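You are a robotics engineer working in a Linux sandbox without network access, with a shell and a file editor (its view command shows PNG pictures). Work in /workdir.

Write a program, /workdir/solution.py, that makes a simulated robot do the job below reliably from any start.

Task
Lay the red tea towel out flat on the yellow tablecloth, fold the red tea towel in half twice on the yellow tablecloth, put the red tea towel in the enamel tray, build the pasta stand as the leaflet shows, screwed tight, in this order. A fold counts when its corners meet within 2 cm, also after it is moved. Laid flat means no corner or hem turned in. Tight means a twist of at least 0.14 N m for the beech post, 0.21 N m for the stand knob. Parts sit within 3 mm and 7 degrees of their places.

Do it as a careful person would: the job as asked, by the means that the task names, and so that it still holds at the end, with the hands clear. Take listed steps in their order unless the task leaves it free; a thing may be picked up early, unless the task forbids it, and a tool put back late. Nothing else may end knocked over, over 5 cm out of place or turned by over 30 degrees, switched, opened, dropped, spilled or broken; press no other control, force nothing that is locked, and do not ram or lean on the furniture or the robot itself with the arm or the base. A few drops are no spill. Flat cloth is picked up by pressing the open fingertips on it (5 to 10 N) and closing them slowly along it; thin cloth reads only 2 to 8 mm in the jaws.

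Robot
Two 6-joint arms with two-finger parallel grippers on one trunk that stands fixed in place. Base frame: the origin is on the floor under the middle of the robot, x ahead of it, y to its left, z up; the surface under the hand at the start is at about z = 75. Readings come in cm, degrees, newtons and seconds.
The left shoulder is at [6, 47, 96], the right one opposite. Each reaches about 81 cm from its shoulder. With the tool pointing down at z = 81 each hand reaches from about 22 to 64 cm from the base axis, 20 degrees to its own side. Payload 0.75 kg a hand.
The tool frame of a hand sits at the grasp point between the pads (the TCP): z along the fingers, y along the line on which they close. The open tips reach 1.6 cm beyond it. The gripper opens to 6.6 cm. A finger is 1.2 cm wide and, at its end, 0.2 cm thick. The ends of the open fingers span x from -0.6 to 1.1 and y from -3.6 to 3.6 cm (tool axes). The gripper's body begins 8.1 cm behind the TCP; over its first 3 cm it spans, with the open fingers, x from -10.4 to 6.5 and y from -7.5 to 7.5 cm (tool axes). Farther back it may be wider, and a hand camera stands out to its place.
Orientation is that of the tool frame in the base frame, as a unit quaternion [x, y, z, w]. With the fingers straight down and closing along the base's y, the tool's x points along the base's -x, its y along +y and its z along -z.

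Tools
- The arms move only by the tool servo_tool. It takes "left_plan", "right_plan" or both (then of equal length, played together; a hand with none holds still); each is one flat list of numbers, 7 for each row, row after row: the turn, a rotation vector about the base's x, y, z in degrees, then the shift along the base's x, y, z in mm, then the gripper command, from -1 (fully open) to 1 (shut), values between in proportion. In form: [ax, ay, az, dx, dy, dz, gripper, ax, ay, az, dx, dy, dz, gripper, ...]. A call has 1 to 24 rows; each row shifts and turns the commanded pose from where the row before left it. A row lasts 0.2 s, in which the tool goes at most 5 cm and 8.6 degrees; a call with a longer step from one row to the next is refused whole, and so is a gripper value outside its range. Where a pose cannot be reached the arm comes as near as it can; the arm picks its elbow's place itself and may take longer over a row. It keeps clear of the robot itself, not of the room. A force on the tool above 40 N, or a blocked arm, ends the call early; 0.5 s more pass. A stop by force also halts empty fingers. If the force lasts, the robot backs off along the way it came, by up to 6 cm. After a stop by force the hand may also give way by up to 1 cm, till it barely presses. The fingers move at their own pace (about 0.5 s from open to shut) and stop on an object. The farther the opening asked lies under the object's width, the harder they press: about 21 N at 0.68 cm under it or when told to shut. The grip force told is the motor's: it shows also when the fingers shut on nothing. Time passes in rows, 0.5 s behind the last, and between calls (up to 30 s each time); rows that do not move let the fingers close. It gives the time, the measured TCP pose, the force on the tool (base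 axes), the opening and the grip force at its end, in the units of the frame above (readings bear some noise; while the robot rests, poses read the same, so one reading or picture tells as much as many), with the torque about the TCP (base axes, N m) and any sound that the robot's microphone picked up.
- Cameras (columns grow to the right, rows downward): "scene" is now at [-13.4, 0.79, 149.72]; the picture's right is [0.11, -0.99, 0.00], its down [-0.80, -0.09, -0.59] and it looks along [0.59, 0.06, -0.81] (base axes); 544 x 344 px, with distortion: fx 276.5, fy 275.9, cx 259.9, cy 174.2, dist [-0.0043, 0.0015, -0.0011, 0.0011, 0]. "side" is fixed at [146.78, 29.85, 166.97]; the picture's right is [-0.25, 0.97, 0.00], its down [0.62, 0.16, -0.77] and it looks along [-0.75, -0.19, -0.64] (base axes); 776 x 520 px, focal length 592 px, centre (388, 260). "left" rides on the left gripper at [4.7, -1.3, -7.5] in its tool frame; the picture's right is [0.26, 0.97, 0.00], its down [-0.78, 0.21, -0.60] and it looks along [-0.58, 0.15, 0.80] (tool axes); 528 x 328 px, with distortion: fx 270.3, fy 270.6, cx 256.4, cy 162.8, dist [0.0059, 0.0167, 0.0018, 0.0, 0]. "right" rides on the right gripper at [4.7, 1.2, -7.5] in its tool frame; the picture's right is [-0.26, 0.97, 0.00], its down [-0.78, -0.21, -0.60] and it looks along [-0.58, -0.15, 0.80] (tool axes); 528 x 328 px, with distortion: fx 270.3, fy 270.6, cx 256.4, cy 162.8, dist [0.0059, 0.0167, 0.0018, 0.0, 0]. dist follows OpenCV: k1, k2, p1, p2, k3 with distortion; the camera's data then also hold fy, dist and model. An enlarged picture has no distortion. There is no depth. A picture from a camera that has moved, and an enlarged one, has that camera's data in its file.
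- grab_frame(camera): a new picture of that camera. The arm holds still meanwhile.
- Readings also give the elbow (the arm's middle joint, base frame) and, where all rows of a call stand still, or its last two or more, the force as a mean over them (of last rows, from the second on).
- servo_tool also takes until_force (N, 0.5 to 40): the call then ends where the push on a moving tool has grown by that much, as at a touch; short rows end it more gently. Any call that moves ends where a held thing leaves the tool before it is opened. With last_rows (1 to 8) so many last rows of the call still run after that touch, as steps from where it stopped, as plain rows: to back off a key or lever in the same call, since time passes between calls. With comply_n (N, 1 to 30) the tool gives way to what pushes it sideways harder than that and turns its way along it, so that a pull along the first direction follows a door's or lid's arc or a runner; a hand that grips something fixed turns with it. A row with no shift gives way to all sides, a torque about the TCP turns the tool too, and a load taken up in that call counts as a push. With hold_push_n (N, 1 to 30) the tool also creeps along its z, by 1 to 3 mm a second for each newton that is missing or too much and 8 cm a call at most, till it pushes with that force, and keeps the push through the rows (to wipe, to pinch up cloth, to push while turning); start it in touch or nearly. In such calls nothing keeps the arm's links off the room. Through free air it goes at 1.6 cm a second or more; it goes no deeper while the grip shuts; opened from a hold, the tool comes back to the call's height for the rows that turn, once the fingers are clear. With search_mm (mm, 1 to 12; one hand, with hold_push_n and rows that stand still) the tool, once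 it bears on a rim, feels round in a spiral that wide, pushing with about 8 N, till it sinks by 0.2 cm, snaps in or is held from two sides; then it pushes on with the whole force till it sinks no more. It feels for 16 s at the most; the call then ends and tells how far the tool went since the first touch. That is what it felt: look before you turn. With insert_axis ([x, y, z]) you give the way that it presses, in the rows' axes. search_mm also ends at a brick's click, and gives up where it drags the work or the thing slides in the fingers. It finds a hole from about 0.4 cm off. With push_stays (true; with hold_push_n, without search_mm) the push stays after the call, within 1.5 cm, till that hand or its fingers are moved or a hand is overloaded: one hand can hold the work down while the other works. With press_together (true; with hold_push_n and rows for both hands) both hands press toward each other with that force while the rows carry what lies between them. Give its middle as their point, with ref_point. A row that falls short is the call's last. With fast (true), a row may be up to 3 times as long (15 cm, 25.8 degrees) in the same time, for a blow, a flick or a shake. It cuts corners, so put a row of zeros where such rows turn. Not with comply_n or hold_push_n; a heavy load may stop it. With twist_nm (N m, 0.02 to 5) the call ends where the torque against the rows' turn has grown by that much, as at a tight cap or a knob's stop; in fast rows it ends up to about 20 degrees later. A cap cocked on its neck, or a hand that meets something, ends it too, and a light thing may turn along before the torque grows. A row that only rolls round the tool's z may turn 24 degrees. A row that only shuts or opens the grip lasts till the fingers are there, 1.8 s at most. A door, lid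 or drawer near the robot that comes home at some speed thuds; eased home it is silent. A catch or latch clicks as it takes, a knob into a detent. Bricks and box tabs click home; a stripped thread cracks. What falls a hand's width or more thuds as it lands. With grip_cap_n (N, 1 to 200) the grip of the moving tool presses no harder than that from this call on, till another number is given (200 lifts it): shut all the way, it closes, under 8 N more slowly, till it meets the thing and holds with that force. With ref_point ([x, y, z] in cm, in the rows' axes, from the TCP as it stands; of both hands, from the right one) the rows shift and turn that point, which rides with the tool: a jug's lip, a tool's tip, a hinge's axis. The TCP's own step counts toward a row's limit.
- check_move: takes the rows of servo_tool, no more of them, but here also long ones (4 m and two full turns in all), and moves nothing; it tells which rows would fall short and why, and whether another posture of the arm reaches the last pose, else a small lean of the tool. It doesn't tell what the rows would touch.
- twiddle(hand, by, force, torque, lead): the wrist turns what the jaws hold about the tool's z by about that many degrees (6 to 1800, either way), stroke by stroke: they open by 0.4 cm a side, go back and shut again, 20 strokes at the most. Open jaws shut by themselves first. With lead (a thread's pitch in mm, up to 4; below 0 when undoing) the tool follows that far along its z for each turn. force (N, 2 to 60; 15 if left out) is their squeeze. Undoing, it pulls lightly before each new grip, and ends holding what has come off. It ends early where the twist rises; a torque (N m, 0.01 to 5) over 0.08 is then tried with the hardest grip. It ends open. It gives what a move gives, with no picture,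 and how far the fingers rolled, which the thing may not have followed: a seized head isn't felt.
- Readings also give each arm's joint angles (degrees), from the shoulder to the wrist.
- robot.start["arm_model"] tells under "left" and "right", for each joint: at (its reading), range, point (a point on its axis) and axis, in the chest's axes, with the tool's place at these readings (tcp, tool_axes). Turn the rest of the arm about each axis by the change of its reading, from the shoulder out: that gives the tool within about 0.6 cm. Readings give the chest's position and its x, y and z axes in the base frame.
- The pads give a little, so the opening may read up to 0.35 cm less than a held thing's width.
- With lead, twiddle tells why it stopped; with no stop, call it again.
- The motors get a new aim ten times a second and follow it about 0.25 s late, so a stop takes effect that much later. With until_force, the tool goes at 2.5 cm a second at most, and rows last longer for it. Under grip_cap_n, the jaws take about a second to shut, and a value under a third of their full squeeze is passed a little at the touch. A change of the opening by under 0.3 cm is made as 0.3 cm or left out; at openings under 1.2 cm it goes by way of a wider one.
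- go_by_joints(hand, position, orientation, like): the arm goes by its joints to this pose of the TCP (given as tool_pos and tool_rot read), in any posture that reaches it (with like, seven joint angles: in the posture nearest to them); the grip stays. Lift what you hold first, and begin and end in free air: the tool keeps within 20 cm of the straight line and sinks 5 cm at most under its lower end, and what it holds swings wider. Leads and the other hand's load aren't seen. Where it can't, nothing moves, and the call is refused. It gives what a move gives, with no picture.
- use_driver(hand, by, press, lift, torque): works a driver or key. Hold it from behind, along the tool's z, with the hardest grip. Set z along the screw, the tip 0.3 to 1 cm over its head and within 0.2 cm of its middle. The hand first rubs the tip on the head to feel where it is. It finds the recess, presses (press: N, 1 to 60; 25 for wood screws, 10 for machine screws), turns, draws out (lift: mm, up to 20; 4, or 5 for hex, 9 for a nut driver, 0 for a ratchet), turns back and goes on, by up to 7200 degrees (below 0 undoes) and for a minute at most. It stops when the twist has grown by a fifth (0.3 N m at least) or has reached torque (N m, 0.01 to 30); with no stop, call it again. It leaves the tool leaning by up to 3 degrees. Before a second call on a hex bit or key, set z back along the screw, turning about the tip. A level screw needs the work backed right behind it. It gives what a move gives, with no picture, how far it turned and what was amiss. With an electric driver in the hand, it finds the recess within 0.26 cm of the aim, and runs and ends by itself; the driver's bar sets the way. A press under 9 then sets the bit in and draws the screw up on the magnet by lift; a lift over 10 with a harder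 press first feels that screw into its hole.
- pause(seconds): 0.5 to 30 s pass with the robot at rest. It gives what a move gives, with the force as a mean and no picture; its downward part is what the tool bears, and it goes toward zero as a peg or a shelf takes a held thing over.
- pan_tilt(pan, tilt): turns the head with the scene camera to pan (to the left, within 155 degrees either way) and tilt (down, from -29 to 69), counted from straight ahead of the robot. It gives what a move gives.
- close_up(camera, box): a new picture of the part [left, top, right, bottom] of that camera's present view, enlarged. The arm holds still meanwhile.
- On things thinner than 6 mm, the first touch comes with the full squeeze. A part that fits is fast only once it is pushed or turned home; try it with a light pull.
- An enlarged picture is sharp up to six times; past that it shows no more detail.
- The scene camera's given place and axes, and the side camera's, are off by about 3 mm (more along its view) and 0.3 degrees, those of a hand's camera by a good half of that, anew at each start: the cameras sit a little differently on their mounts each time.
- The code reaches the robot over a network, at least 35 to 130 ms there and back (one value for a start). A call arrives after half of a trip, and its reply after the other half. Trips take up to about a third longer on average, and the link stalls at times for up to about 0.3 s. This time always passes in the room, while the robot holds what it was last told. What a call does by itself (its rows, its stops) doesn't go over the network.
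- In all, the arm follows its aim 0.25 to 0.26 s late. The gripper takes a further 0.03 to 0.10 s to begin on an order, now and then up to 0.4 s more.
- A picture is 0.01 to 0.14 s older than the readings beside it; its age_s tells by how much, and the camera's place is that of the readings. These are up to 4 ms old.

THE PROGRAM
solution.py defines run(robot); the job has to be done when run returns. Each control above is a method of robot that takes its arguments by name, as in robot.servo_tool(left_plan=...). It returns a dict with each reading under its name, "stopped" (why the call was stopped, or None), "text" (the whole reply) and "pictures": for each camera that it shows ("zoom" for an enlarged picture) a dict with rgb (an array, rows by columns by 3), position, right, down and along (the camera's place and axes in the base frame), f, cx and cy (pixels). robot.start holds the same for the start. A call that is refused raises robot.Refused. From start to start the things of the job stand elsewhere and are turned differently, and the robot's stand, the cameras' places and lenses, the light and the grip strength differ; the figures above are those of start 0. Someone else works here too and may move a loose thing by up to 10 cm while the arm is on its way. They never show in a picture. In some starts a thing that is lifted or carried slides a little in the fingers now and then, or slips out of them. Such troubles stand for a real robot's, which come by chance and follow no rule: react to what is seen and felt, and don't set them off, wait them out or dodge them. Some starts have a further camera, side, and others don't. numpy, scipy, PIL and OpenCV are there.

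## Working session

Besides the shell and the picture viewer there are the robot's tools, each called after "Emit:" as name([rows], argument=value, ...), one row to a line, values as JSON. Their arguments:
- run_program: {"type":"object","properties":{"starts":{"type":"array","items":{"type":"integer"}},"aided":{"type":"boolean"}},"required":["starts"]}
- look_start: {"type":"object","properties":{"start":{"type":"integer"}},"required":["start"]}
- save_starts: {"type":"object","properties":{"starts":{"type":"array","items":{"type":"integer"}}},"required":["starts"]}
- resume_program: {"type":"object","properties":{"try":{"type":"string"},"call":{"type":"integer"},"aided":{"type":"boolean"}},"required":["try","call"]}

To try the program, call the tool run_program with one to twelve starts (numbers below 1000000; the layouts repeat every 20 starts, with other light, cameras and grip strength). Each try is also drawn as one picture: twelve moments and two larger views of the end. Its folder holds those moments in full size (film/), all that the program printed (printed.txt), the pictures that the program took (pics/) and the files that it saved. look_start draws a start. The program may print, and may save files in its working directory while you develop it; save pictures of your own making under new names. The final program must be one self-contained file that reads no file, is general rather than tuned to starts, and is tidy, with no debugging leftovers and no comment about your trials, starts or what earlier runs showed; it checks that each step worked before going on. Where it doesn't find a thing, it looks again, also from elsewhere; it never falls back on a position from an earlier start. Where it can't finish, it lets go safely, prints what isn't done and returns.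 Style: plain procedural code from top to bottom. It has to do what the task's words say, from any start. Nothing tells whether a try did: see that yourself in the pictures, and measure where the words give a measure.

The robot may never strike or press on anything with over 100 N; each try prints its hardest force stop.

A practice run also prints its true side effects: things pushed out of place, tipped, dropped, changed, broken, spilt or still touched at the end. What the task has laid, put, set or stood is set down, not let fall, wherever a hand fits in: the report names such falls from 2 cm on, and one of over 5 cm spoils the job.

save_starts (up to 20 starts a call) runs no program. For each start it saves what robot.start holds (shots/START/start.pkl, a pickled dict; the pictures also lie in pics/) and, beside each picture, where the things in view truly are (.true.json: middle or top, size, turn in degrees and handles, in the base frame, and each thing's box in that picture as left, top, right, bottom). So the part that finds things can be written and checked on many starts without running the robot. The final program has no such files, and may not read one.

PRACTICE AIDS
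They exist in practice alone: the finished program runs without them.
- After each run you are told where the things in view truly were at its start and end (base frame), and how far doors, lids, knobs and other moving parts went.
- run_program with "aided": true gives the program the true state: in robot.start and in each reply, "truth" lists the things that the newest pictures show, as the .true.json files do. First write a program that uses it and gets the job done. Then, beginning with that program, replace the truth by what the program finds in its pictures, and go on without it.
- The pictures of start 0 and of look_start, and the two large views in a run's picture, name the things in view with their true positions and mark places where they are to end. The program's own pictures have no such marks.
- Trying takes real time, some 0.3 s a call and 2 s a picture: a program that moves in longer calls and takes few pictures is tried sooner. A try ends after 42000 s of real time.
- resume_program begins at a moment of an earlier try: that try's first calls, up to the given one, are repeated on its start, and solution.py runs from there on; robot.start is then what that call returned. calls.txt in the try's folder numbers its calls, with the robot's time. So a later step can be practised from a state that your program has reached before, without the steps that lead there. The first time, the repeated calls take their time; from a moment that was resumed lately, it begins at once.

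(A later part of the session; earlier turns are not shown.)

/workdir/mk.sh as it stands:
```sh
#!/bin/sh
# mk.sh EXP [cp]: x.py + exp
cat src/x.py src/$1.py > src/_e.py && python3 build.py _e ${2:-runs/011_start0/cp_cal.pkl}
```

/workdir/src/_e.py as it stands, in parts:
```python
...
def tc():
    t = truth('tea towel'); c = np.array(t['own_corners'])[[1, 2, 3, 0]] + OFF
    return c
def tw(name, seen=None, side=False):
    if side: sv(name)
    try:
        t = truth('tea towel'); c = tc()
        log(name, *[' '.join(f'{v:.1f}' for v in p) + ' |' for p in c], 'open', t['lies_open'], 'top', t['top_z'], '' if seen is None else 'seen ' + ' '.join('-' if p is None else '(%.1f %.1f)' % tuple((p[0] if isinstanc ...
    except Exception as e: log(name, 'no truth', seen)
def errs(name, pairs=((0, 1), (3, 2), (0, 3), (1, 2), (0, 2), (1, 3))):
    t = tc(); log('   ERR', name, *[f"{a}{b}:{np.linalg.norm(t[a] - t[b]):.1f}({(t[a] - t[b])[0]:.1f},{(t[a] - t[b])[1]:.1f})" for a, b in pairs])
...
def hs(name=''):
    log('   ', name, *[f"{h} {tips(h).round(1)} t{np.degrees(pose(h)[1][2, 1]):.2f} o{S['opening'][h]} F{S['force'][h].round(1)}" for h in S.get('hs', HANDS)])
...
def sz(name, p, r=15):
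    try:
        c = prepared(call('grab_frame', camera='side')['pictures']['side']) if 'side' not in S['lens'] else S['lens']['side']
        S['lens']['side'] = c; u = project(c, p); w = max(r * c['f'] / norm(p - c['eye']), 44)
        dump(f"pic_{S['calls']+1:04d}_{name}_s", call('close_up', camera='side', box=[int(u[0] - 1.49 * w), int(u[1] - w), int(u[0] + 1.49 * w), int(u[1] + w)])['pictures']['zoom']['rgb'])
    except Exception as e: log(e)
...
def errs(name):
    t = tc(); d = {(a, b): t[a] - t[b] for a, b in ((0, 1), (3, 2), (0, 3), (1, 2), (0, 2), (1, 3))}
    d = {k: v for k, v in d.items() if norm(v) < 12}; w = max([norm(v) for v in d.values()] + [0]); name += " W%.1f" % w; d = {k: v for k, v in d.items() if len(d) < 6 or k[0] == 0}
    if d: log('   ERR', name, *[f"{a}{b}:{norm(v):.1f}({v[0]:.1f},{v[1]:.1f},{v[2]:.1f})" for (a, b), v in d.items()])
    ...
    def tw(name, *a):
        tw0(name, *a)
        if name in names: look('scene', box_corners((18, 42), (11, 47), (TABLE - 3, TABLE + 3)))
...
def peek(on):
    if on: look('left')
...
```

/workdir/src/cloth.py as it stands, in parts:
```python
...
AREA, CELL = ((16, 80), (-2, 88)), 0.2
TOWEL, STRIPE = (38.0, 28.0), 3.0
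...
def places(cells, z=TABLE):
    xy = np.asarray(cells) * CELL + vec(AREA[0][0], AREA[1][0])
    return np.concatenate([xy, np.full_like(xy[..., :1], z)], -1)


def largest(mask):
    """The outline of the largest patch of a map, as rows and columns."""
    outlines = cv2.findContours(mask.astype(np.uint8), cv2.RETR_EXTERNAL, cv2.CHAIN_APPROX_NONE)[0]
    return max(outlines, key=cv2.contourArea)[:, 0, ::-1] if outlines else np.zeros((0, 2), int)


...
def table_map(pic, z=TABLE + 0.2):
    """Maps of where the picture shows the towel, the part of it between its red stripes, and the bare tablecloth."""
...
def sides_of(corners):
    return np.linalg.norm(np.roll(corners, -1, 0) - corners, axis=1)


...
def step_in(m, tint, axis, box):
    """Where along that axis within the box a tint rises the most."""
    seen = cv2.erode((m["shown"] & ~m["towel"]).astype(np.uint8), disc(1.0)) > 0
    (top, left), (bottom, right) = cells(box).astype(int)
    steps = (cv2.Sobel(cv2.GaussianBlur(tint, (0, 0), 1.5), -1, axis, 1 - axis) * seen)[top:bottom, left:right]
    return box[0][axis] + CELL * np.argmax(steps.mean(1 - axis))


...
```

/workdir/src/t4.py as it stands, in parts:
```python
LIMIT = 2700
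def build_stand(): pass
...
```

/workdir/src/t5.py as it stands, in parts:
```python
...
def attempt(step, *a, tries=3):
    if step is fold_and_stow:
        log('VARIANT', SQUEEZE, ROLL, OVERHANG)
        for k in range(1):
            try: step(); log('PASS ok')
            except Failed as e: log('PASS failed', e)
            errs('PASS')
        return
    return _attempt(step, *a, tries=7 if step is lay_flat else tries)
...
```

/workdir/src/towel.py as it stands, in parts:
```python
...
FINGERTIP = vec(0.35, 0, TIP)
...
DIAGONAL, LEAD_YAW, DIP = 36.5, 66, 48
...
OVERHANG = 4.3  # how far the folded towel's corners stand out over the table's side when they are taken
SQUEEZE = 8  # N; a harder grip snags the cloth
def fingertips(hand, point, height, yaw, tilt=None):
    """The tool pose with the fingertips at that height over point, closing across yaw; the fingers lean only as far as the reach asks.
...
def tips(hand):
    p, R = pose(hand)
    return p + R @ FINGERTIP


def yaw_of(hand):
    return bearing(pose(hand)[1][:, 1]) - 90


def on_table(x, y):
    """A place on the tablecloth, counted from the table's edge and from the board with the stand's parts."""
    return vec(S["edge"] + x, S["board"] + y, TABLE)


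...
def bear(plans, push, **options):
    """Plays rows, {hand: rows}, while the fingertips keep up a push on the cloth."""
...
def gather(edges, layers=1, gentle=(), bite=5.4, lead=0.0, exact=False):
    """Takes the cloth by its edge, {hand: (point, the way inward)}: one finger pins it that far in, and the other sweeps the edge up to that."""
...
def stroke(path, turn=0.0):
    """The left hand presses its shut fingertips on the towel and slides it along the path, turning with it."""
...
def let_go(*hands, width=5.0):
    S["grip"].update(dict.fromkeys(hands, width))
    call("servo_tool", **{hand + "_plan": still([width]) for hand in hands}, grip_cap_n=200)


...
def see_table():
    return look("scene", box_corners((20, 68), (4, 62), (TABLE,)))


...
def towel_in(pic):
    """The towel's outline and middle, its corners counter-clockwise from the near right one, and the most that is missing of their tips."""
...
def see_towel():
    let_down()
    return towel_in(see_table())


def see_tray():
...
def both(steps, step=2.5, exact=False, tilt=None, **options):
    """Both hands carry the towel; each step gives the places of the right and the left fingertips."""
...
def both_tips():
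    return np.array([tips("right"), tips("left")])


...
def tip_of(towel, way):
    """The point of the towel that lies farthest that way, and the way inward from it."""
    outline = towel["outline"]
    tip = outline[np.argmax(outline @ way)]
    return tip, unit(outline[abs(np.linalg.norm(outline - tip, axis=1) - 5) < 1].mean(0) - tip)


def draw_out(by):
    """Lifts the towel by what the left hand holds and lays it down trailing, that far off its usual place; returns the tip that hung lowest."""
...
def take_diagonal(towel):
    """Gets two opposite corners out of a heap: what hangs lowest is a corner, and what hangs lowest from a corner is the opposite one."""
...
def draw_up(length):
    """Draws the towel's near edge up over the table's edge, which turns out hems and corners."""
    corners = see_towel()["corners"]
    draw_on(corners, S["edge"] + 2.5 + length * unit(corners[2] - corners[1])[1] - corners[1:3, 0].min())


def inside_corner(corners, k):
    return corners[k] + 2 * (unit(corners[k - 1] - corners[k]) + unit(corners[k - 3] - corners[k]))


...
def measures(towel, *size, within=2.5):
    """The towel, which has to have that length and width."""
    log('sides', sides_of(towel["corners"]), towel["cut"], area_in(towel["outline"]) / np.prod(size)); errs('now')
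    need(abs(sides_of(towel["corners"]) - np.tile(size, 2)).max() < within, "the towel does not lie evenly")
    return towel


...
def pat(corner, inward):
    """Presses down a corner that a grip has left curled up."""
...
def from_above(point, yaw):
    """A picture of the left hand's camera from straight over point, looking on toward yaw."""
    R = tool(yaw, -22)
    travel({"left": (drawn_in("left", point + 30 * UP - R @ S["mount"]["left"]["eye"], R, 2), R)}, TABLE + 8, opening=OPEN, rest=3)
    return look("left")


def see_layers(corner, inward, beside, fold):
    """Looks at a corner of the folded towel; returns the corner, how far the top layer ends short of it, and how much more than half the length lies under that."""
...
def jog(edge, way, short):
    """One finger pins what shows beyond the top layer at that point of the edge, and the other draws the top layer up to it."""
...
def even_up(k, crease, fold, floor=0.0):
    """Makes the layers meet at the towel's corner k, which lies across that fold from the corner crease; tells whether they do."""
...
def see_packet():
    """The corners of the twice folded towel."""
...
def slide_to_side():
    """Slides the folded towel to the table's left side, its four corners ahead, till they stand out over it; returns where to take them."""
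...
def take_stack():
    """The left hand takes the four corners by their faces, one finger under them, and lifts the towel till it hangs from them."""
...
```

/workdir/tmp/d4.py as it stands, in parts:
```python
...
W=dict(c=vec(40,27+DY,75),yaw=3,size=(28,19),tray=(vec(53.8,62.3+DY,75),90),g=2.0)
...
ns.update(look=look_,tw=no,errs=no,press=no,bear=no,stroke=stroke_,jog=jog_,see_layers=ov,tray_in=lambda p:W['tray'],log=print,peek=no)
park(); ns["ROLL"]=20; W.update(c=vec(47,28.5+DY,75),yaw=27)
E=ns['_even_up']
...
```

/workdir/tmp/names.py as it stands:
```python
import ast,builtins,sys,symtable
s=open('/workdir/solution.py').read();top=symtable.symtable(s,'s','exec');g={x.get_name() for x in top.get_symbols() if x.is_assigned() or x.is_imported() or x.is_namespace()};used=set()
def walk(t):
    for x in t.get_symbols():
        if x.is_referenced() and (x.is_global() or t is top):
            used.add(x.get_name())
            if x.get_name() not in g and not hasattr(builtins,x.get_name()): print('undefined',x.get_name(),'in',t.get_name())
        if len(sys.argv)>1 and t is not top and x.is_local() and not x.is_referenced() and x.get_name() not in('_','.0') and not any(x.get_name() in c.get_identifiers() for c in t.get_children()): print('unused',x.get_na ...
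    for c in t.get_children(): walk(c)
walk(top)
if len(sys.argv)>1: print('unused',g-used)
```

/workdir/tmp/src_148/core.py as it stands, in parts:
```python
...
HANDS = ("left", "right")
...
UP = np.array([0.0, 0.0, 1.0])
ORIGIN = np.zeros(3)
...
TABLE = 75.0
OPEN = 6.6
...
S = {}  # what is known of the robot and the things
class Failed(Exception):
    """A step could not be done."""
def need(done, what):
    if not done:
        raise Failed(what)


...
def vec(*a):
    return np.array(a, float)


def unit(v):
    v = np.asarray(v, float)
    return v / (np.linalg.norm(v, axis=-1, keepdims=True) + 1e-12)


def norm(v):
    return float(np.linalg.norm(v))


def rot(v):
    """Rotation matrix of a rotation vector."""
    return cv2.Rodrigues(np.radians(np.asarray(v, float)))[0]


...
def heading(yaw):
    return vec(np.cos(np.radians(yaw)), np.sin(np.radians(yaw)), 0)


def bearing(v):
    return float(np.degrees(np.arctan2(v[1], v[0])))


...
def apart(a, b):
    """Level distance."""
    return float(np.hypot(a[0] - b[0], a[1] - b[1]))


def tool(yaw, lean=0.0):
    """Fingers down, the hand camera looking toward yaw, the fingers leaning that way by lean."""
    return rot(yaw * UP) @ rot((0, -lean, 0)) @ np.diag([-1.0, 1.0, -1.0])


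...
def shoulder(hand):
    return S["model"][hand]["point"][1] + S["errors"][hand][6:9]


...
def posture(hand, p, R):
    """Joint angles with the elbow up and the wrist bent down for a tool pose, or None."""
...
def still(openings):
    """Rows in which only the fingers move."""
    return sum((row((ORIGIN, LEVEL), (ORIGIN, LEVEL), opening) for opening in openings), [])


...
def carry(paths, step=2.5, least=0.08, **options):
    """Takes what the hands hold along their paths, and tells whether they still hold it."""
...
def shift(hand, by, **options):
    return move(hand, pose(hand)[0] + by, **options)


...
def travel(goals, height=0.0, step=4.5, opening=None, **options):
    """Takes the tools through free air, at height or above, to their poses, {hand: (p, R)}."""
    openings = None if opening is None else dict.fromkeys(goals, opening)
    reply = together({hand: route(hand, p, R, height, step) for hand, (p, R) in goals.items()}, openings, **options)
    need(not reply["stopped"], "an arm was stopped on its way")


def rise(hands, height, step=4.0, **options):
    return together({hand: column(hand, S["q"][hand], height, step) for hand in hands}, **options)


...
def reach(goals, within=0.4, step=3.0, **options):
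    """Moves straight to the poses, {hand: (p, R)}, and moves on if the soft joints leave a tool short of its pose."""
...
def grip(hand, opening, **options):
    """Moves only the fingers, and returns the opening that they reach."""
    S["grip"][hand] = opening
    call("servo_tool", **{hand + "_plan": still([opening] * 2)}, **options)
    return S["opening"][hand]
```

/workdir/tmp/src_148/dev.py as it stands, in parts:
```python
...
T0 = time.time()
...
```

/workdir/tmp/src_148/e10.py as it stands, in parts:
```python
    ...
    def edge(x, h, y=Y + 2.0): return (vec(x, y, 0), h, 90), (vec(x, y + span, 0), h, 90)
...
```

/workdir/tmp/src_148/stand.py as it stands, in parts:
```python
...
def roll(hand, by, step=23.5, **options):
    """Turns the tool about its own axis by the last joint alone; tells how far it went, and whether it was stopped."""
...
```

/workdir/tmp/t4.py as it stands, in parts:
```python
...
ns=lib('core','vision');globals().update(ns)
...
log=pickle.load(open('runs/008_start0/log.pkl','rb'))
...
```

```bash
cd /workdir; cat > tmp/e1.py <<'E'
import sys; sys.path.append('tmp'); from ed import F
with F('towel') as f:
    f.rep("SPARE = {1: vec(0.8, 1.1),","SPARE = {1: vec(0.75, 1.3),")
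    f.rep("SQUEEZE = 8 ","SQUEEZE = 10 ")
    f.rep("ROLL = 20\nOVERHANG = 4.3","OVERHANG = 4.5")
    f.rep("DIAGONAL, LEAD_YAW, DIP = 36.5, 66, 48","DIAGONAL = 36.5  # the angle between the towel's length and its diagonal")
    f.fn('draw_out','''def draw_out(by):
    """Lifts the towel by what the left hand holds and lays it down trailing, that far off its usual place; returns the tip that hung lowest."""
    held, yaw, start = tips("left"), yaw_of("left"), on_table(-1, 1) + by
    up = [(held, 3, yaw), (0.8 * held + 0.2 * start, 25, yaw), (0.4 * held + 0.6 * start, 46, 90), (start, 46, 90)]
    for way in (up, [(start + run * heading(24), 46 - 0.9 * run, 100) for run in (23, 47)]):
        need(carry({"left": [fingertips("left", *at) for at in way]}, rest=4), "the towel slipped from the hand")
    hs('rope'); tw('rope')
    return tip_of(towel_in(see_table()), heading(205))
''')
    f.fn('take_diagonal','''def take_diagonal(towel):
    """Gets two opposite corners out of a heap, beginning with its top layer: what hangs lowest is a corner, and from a corner the opposite one."""
    (tip, inward), by, goal = tip_of(towel, heading(145)), ORIGIN, on_table(4, 2.5)
    gather(dict(left=(tip + 4 * inward, inward)), 0, HANDS, 3.2)
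    for k in range(6):
        tip, inward = draw_out(by)
        log('ROPE', apart(tip, tips("left")), tip - goal)
        if apart(tip, tips("left")) < 34 + 2 * min(k, 1) + 3 * (k > 0 and S["opening"]["left"] > 0.4):
            gather(dict(left=tip_of(see_towel(), heading(205 + 25 * (-1) ** k))), 1, HANDS, 3.6)
            by = ORIGIN
        elif apart(tip, goal) > 3:
            by = by + goal - tip
        else:
            return gather(dict(right=(tip, heading(np.clip(bearing(inward), -10, 12)))), 1, HANDS)
    raise Failed("no corner of the towel came free")
''')
    f.rep('''        if apart(tip, tips("left")) < 34 + 2 * min(k, 1) + 3 * (k > 0 and S["opening"]["left"] > 0.4):''','''        if apart(tip, tips("left")) < 35 + 4 * (S["opening"]["left"] > 0.45):''')
    f.rep("heading(215))), 1, HANDS)","heading(215))), 1, HANDS, 3.6)")
    f.rep('''    for _ in range(6):
        towel = see_towel()
        corners = towel["corners"]
        yaw = bearing(corners[2] - corners[1]) - 90''','''    for k in range(8):
        towel = see_towel()
        corners = towel["corners"]
        yaw = bearing(corners[2] - corners[1]) - 90''')
    f.rep("lying > 0.46 * length else 5","lying > (0.465 - 0.008 * k) * length else 5")
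    f.rep("goal - vec(0.3, 0.7, 0)","goal - vec(0.3, 0.3, 0)")
    f.rep('''corners[1, 1] < S["board"]:
            stroke(inside_corner(corners, 1) + np.array([ORIGIN, goal - corners[1]]))''','''corners[1, 1] < S["board"] - 0.7:
            stroke(inside_corner(corners, 1) + np.outer((0, apart(goal, corners[1]) + 0.5), unit(goal - corners[1])))''')
    f.rep('''    radii = length / 2 - 5.85 + 0.6 * spare
    for _ in range(4):
        arc''','''    radii, drawn, excess = length / 2 - 6.1 + 0.4 * spare, both_tips(), np.zeros(2)
    for _ in range(5):
        if excess.min() < -0.6:
            both([drawn], 1.2)
        arc''')
    f.rep("@ u + 1.3 * excess","@ u + 1.05 * excess")
    f.fn('measures','''def measured(*size, within=2.5):
    """The corners of the towel, which has to have that length and width; it is drawn up first if it hangs over the table's edge."""
    corners = see_towel()["corners"]
    if corners[::3, 0].min() < S["edge"] + 0.3 and sides_of(corners)[::2].min() < size[0] - 2:
        draw_up(size[0])
        corners = see_towel()["corners"]
    log('sides', sides_of(corners)); errs('now')
    need(abs(sides_of(corners) - np.tile(size, 2)).max() < within, "the towel does not lie evenly")
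    return corners
''')
    f.rep('''    length, width = TOWEL
    measures(see_towel(), length, width)''','''    length, width = TOWEL
    measured(length, width)''')
    f.rep('''    measures(see_towel(), length, width)''','''    measured(length, width, within=3)''')
    f.rep('''measures(see_towel(), TOWEL[0] / 2, TOWEL[1], within=4.5)["corners"]''','''measured(TOWEL[0] / 2, TOWEL[1], within=4.5)''')
    f.fn('pat','''def pat(corner, inward):
    """Wipes open and presses down a corner that a grip has left curled up."""
    yaw, top = bearing(corner - shoulder("left")), corner[2] - TABLE
    travel({"left": fingertips("left", corner + 4.5 * inward, top + 3, yaw, 0)}, TABLE + 8, opening=0, rest=0)
    for way in (((4.5, 0.7), (2.5, 0.3)), ((2.3, 1.0), (1.4, 0.3))):
        carry({"left": [fingertips("left", corner + at * inward, top + height, yaw, 0) for at, height in way]}, 1.0, 0)
        bear({"left": still([0] * 3)}, 3)
        hs('pat')
    rise(["left"], TABLE + 5, rest=0)
    errs('PATTED')
''')
    f.fn('even_up','''def even_up(k, crease, fold, floor=0.0):
    """Makes the layers meet at the towel's corner k, which lies across that fold from the corner crease; tells whether they do."""
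    corners = see_towel()["corners"] + floor * UP
    beside = unit(corners[crease - 2] - corners[k])
    inward = np.cross(beside, UP) * np.sign(np.cross(beside, UP) @ (corners[crease] - corners[k]))
    corner, short, over = see_layers(corners[k], inward, beside, fold)
    for _ in range(4):
        if short > 0.85 and not floor:
            jog(corner + 4 * beside, unit(inward - 0.4 * (fold - 1) * beside), short)
            errs('JOGGED')
        pat(corner + 0.4 * inward + 0.4 * fold * UP, unit(inward + beside))
        corner, short, over = see_layers(corner, inward, beside, fold)
        if short < 1 or floor:
            break
    return short < 1.3 + 2 * floor + S["leeway"] and over < 0.7 + S["leeway"] / 2
''')
    f.fn('slide_to_side','''def slide_to_side():
    """Slides the folded towel to the table's left side till its four corners stand out over it; returns where to take them, and how it is turned."""
    for _ in range(5):
        pic = from_above(on_table(-2, 48.5) + 6 * UP, 20)
        m = table_map(pic, TABLE)
        side = S.setdefault("side", step_in(m, m["tints"][1], 1, (on_table(3, 55), (S["edge"] + 18, AREA[1][1] - 1, TABLE))))
        corners = towel_in(pic)["corners"] if m["towel"].sum() * CELL ** 2 > 200 else see_packet()
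        corners = np.roll(corners, 1 - np.argmin(corners @ heading(102)), 0)
        yaw = bearing(corners[3] - corners[0] + corners[2] - corners[1])
        tip = corners[0] + (TOWEL[0] / 2 - 0.2) * unit(corners[3] - corners[0])
        start, end = tip - (OVERHANG + 1.4) * heading(yaw + DIAGONAL), vec(S["edge"] + 8.5, side - 1.2, TABLE)
        log('overhang', side, 'tip', tip, 'yaw', yaw, end - start)
        if abs(tip[1] - side - OVERHANG) < 1.0 and abs(start[0] - end[0]) < 3:
            return vec(tip[0] + 2.4, side + 0.7, TABLE - 0.8), yaw
        back = max(start[1] - end[1], 0) * heading(90)
        stroke(np.linspace(start, end + 0.3 * unit(end - start), 3) - back, np.clip(68 - yaw, -apart(start, end), apart(start, end)))
    raise Failed("the towel's corners do not stand out over the table's side")
''')
    f.fn('take_stack','''def take_stack(point):
    """The left hand takes the four corners by their faces, one finger under them, and lifts the towel till it hangs from them."""
    for yaw in range(20, 70, 2):
        R = rot(-75 * heading(yaw)) @ tool(yaw)
        if posture("left", point + vec(0, 1.2, -1.2) - R @ FINGERTIP, R) is not None:
            break
    rolled, before = R @ rot(-14 * UP), vec(-6, 1.5, 0)
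    travel({"left": (point + before - rolled @ FINGERTIP, rolled)}, TABLE + 16, opening=OPEN)
    log('yaw', yaw); hs('before'); peek(True); tw('before')
    reach({"left": (point - rolled @ FINGERTIP, rolled)}, 0.3, 1.2)
    hs('round'); peek(True); tw('round')
    grip("left", 1.6)
    if grip("left", 0, grip_cap_n=SQUEEZE) < 0.15:
        let_go("left", width=OPEN)
        shift("left", before)
        raise Failed("the hand did not get hold of the towel's corners")
    hs('clamped'); peek(True); errs('CLAMPED')
    path = [(point + vec(0, -back, up), rot(dip * heading(10)) @ R) for back, up, dip in ((0, 3, 10), (2, 9, 48), (7, 25, 48))]
    need(carry({"left": [(p - R @ FINGERTIP, R) for p, R in path]}, 1.5), "the towel slipped from the hand")
    hs('hangs'); errs('HANGS'); tw('hangs')
''')
    f.rep('''    tray = see_tray()
    take_stack()
''','''    tray = see_tray()
    point, turned = slide_to_side()
    take_stack(point)
''')
    f.rep("R = rot((yaw - LEAD_YAW) * UP) @ R","R = rot(min(yaw - turned - 2, 42) * UP) @ R")
    f.rep("hs('carried'); sz('carried', middle + 8 * UP, 18);","hs('carried');")
E
python3 tmp/e1.py; grep -n '"middle"\|middle=middle\|middle = places' src/towel.py
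sed -e 's/LIMIT = 2700/LIMIT = 3000/' -e '/^SQUEEZE = .*/d' -e "s/'VARIANT', SQUEEZE/'VARIANT', K/" src/t4.py > src/t5.py; cat >> src/t5.py <<'E'
_fold_again = fold_again
def fold_again():
    if S['leeway'] > 0.05 and time.time() - T0 > 2600: raise RuntimeError('time limit')
    _fold_again()
E
./mk.sh t5; python3 tmp/names.py | grep undefined; sed -i 's/ ns\["ROLL"\]=20;//' tmp/d4.py; cat >> tmp/d4.py <<'E'
for c in (vec(34.5,24+DY,75),vec(53,62+DY,75)):
    W.update(c=c,yaw=0,size=(14.4,19)); tip,inw=tip_of(see_towel(),heading(145)); ns['close_along']=no; ns['need']=no
    ns['gather'](dict(left=(tip+4*inw,inw)),0,HANDS,3.2); print(tips('left')); ns['draw_out'](ORIGIN); print(tips('left')); ns['draw_out'](vec(-3,-3,0)); print(tips('left'))
E
for d in 0 -5 5; do python3 tmp/d4.py 0 $d 2>&1 | grep -v -E "overlap|vacated" | tail -12; done
```

```text
204:    middle = places(cv2.minMaxLoc(cv2.distanceTransform(shown, cv2.DIST_L2, 3))[3][::-1])
206:    return dict(map=m, outline=outline, middle=middle, corners=corners, cut=cut)
call 52
undefined back in top
undefined p in top
undefined R in top
yaw 42
tray [53.8 62.3 75. ] 90
tray (array([39., 50., 75.]), 5)
in tray [9.1  7.65 0.  ]
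True True
[np.float64(-1.0419643746086886), np.float64(-0.018147317091908064)]
[30.98 29.78 75.7 ]
[64.24 31.62 78.7 ]
[61.24 28.62 78.7 ]
[49.8  67.82 75.7 ]
[64.24 31.62 78.7 ]
[61.24 28.62 78.7 ]
yaw 24
tray [53.8 57.3 75. ] 90
tray (array([39., 45., 75.]), 5)
in tray [9.2  7.56 0.  ]
True True
[np.float64(-1.0529028632185486), np.float64(-0.034915071170853795)]
[30.9  24.71 75.7 ]
[64.24 26.62 78.7 ]
[61.24 23.62 78.7 ]
[49.71 62.93 75.7 ]
[64.24 26.62 78.7 ]
[61.24 23.62 78.7 ]
yaw 58
tray [53.8 67.3 75. ] 90
tray (array([39., 55., 75.]), 5)
in tray [9.28 7.7  0.  ]
True True
[np.float64(-1.0433488781680782), np.float64(0.008654154558559108)]
[30.99 34.61 75.7 ]
[64.24 36.62 78.7 ]
[61.24 33.62 78.7 ]
[49.62 72.86 75.7 ]
[64.24 36.62 78.7 ]
[61.24 33.62 78.7 ]
```

```bash
cd /workdir; cat > tmp/e1.py <<'E'
import sys; sys.path.append('tmp'); from ed import F
with F('towel') as f:
    f.rep('''    middle = places(cv2.minMaxLoc(cv2.distanceTransform(shown, cv2.DIST_L2, 3))[3][::-1])
''','')
    f.rep("middle=middle, corners","corners")
    f.rep('''    shown = m["towel"].astype(np.uint8)
    outline = S["towel"] = places(largest(shown))''','''    outline = S["towel"] = places(largest(m["towel"]))''')
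    f.rep('''    grip("left", 1.6)
    if grip("left", 0, grip_cap_n=SQUEEZE) < 0.15:''','''    grip("left", 0, grip_cap_n=SQUEEZE)
    if grip("left", 0) < 0.15:''')
E
python3 tmp/e1.py
cat > src/t5.py <<'E'
LIMIT = 4900
K = START % 20
_attempt = attempt
def attempt(step, *a, tries=3):
    if step is fold_and_stow:
        for k in range(2):
            try: step(); log('PASS ok')
            except (Failed, TimeoutError) as e: log('PASS failed', e)
            errs('PASS')
        return
    return _attempt(step, *a, tries=7 if step is lay_flat else tries)
_checkpoint = checkpoint
def checkpoint(name): _checkpoint(name + 'b' * (S.get('leeway', 0) > 0.05))
_see_layers = see_layers
def see_layers(corner, inward, beside, fold):
    c, short, over = r = _see_layers(corner, inward, beside, fold)
    t = tc(); t = t[np.sort(np.argsort(np.linalg.norm(t - c, axis=1))[:2 * fold])]
    if S['leeway'] > 0.05 or fold == 1: t = t[np.argsort(t[:, 2])]
    log('OVERLAP %d short %4.1f over %4.1f' % (fold, short, over), 'in', ((t - c) @ inward).round(1), 'side', ((t - c) @ beside).round(1), 'z', (t - c)[:, 2].round(1), 'W%.1f' % max(norm(a - b) for a in t for b in t))
    return r
_even_up = even_up
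def even_up(*a):
    log('EVEN', a, _even_up(*a)); return True
_approach = approach
def approach(*a):
    if time.time() - T0 > 3200: raise TimeoutError('late')
    _approach(*a)
E
./mk.sh t5; python3 tmp/names.py | grep undefined; python3 tmp/d4.py 0 0 2>&1 | tail -2; cat tmp/d1.py | head -50; tail -c 2600 src/stand.py
```

```text
call 52
undefined back in top
undefined p in top
undefined R in top
[64.24 31.62 78.7 ]
[61.24 28.62 78.7 ]
exec(open('/workdir/tmp/dry.py').read())
VERB=1;run(R);print(S['q'])
are"])), 35), 11)
    need(holds("right"), "a rod has slipped in the fingers")


def push_rod_home(hole, out):
    """The right hand's shut fingertips push in a rod that stands out by that much."""
    (mouth, inward), axis = socket(hole), hanging(hole)[:, 2]
    R = tool(bearing(inward), SLANT)
    end = mouth + (2 * ROD - SOCKET) * axis - R @ vec(0, 0, TIP)
    move("right", end + (out + 4) * axis, R, opening=0)
    for gap in np.linspace(out + 1.6, -0.2, 5):
        move("right", end + gap * axis, R, step=0.8, rest=0)
    shift("right", 4 * UP - 5 * inward, step=2, rest=0)


def insert_rod(hole):
    """The right hand slides a rod into a hole of the hub, which the left hand holds."""
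    fetch_rod(hole)
    mouth, inward = socket(hole)
    aim_rod(mouth - 1.9 * inward, inward, step=1.2)
    gauge("right", ("scene", "left"), mouth - 3 * inward, 7, (0.3, 0.3, 0.3, 1.5, 1.5, 1.5))
    mouth, inward = socket(hole)
    if not feed_rod(mouth, inward):
        shift("right", -3 * inward, step=1)
        raise Failed("a rod does not go into the hub")
    del S["held"]["right"]
    grip("right", 2.0)
    grip("right", 3.5)
    shift("right", 4.5 * UP - 7 * inward, step=2, rest=0)
    for _ in range(3):
        clear, out = (values[hole] for values in see_rods())
        tp('rod')
        need(clear > 0, "a rod has not stayed in the hub")
        if out < 0.2:
            break
        push_rod_home(hole, out)
    S["filled"].append(hole)
    note_rods()


def build_stand():
    for name in {"foot", "hub"} - set(S["parts"]):
        find(name)
    S["spare"], S["handy"] = foot(), S["parts"]["hub"][0]  # places on the board that come free
    park()
    S["site"] = building_site()
    attempt(move_foot, S["site"])
    checkpoint('foot')
    attempt(mount, "post", tries=4)
    checkpoint('post')
    attempt(screw, "post", SEAT["post"] + 19.0, 5)
    checkpoint('tight')
    release("left")
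    for name in ("hub", "washer", "knob"):
        attempt(mount, name, tries=4)
        checkpoint(name)
    attempt(screw, "knob", SEAT["knob"] + 3.25, 10)
    checkpoint('screwed')
    insert_rods()


def insert_rods():
    if not S["filled"]:
        spot_stand(HOLES)
        last = outward("right", S["site"]) + 190
        place_stand(foot(), last - (last - stand_yaw()) % 45)
    for hole in (0, 6, 4, 2, 1, 7, 5, 3):
        if hole not in S["filled"]:
            attempt(insert_rod, hole, tries=6)
            checkpoint('rod%d' % hole)
    release("left")
    park(height=TABLE + 31)
    clear, out = see_rods()
    tp('rod')
    need(clear.min() > -0.5, "a rod is missing")
```

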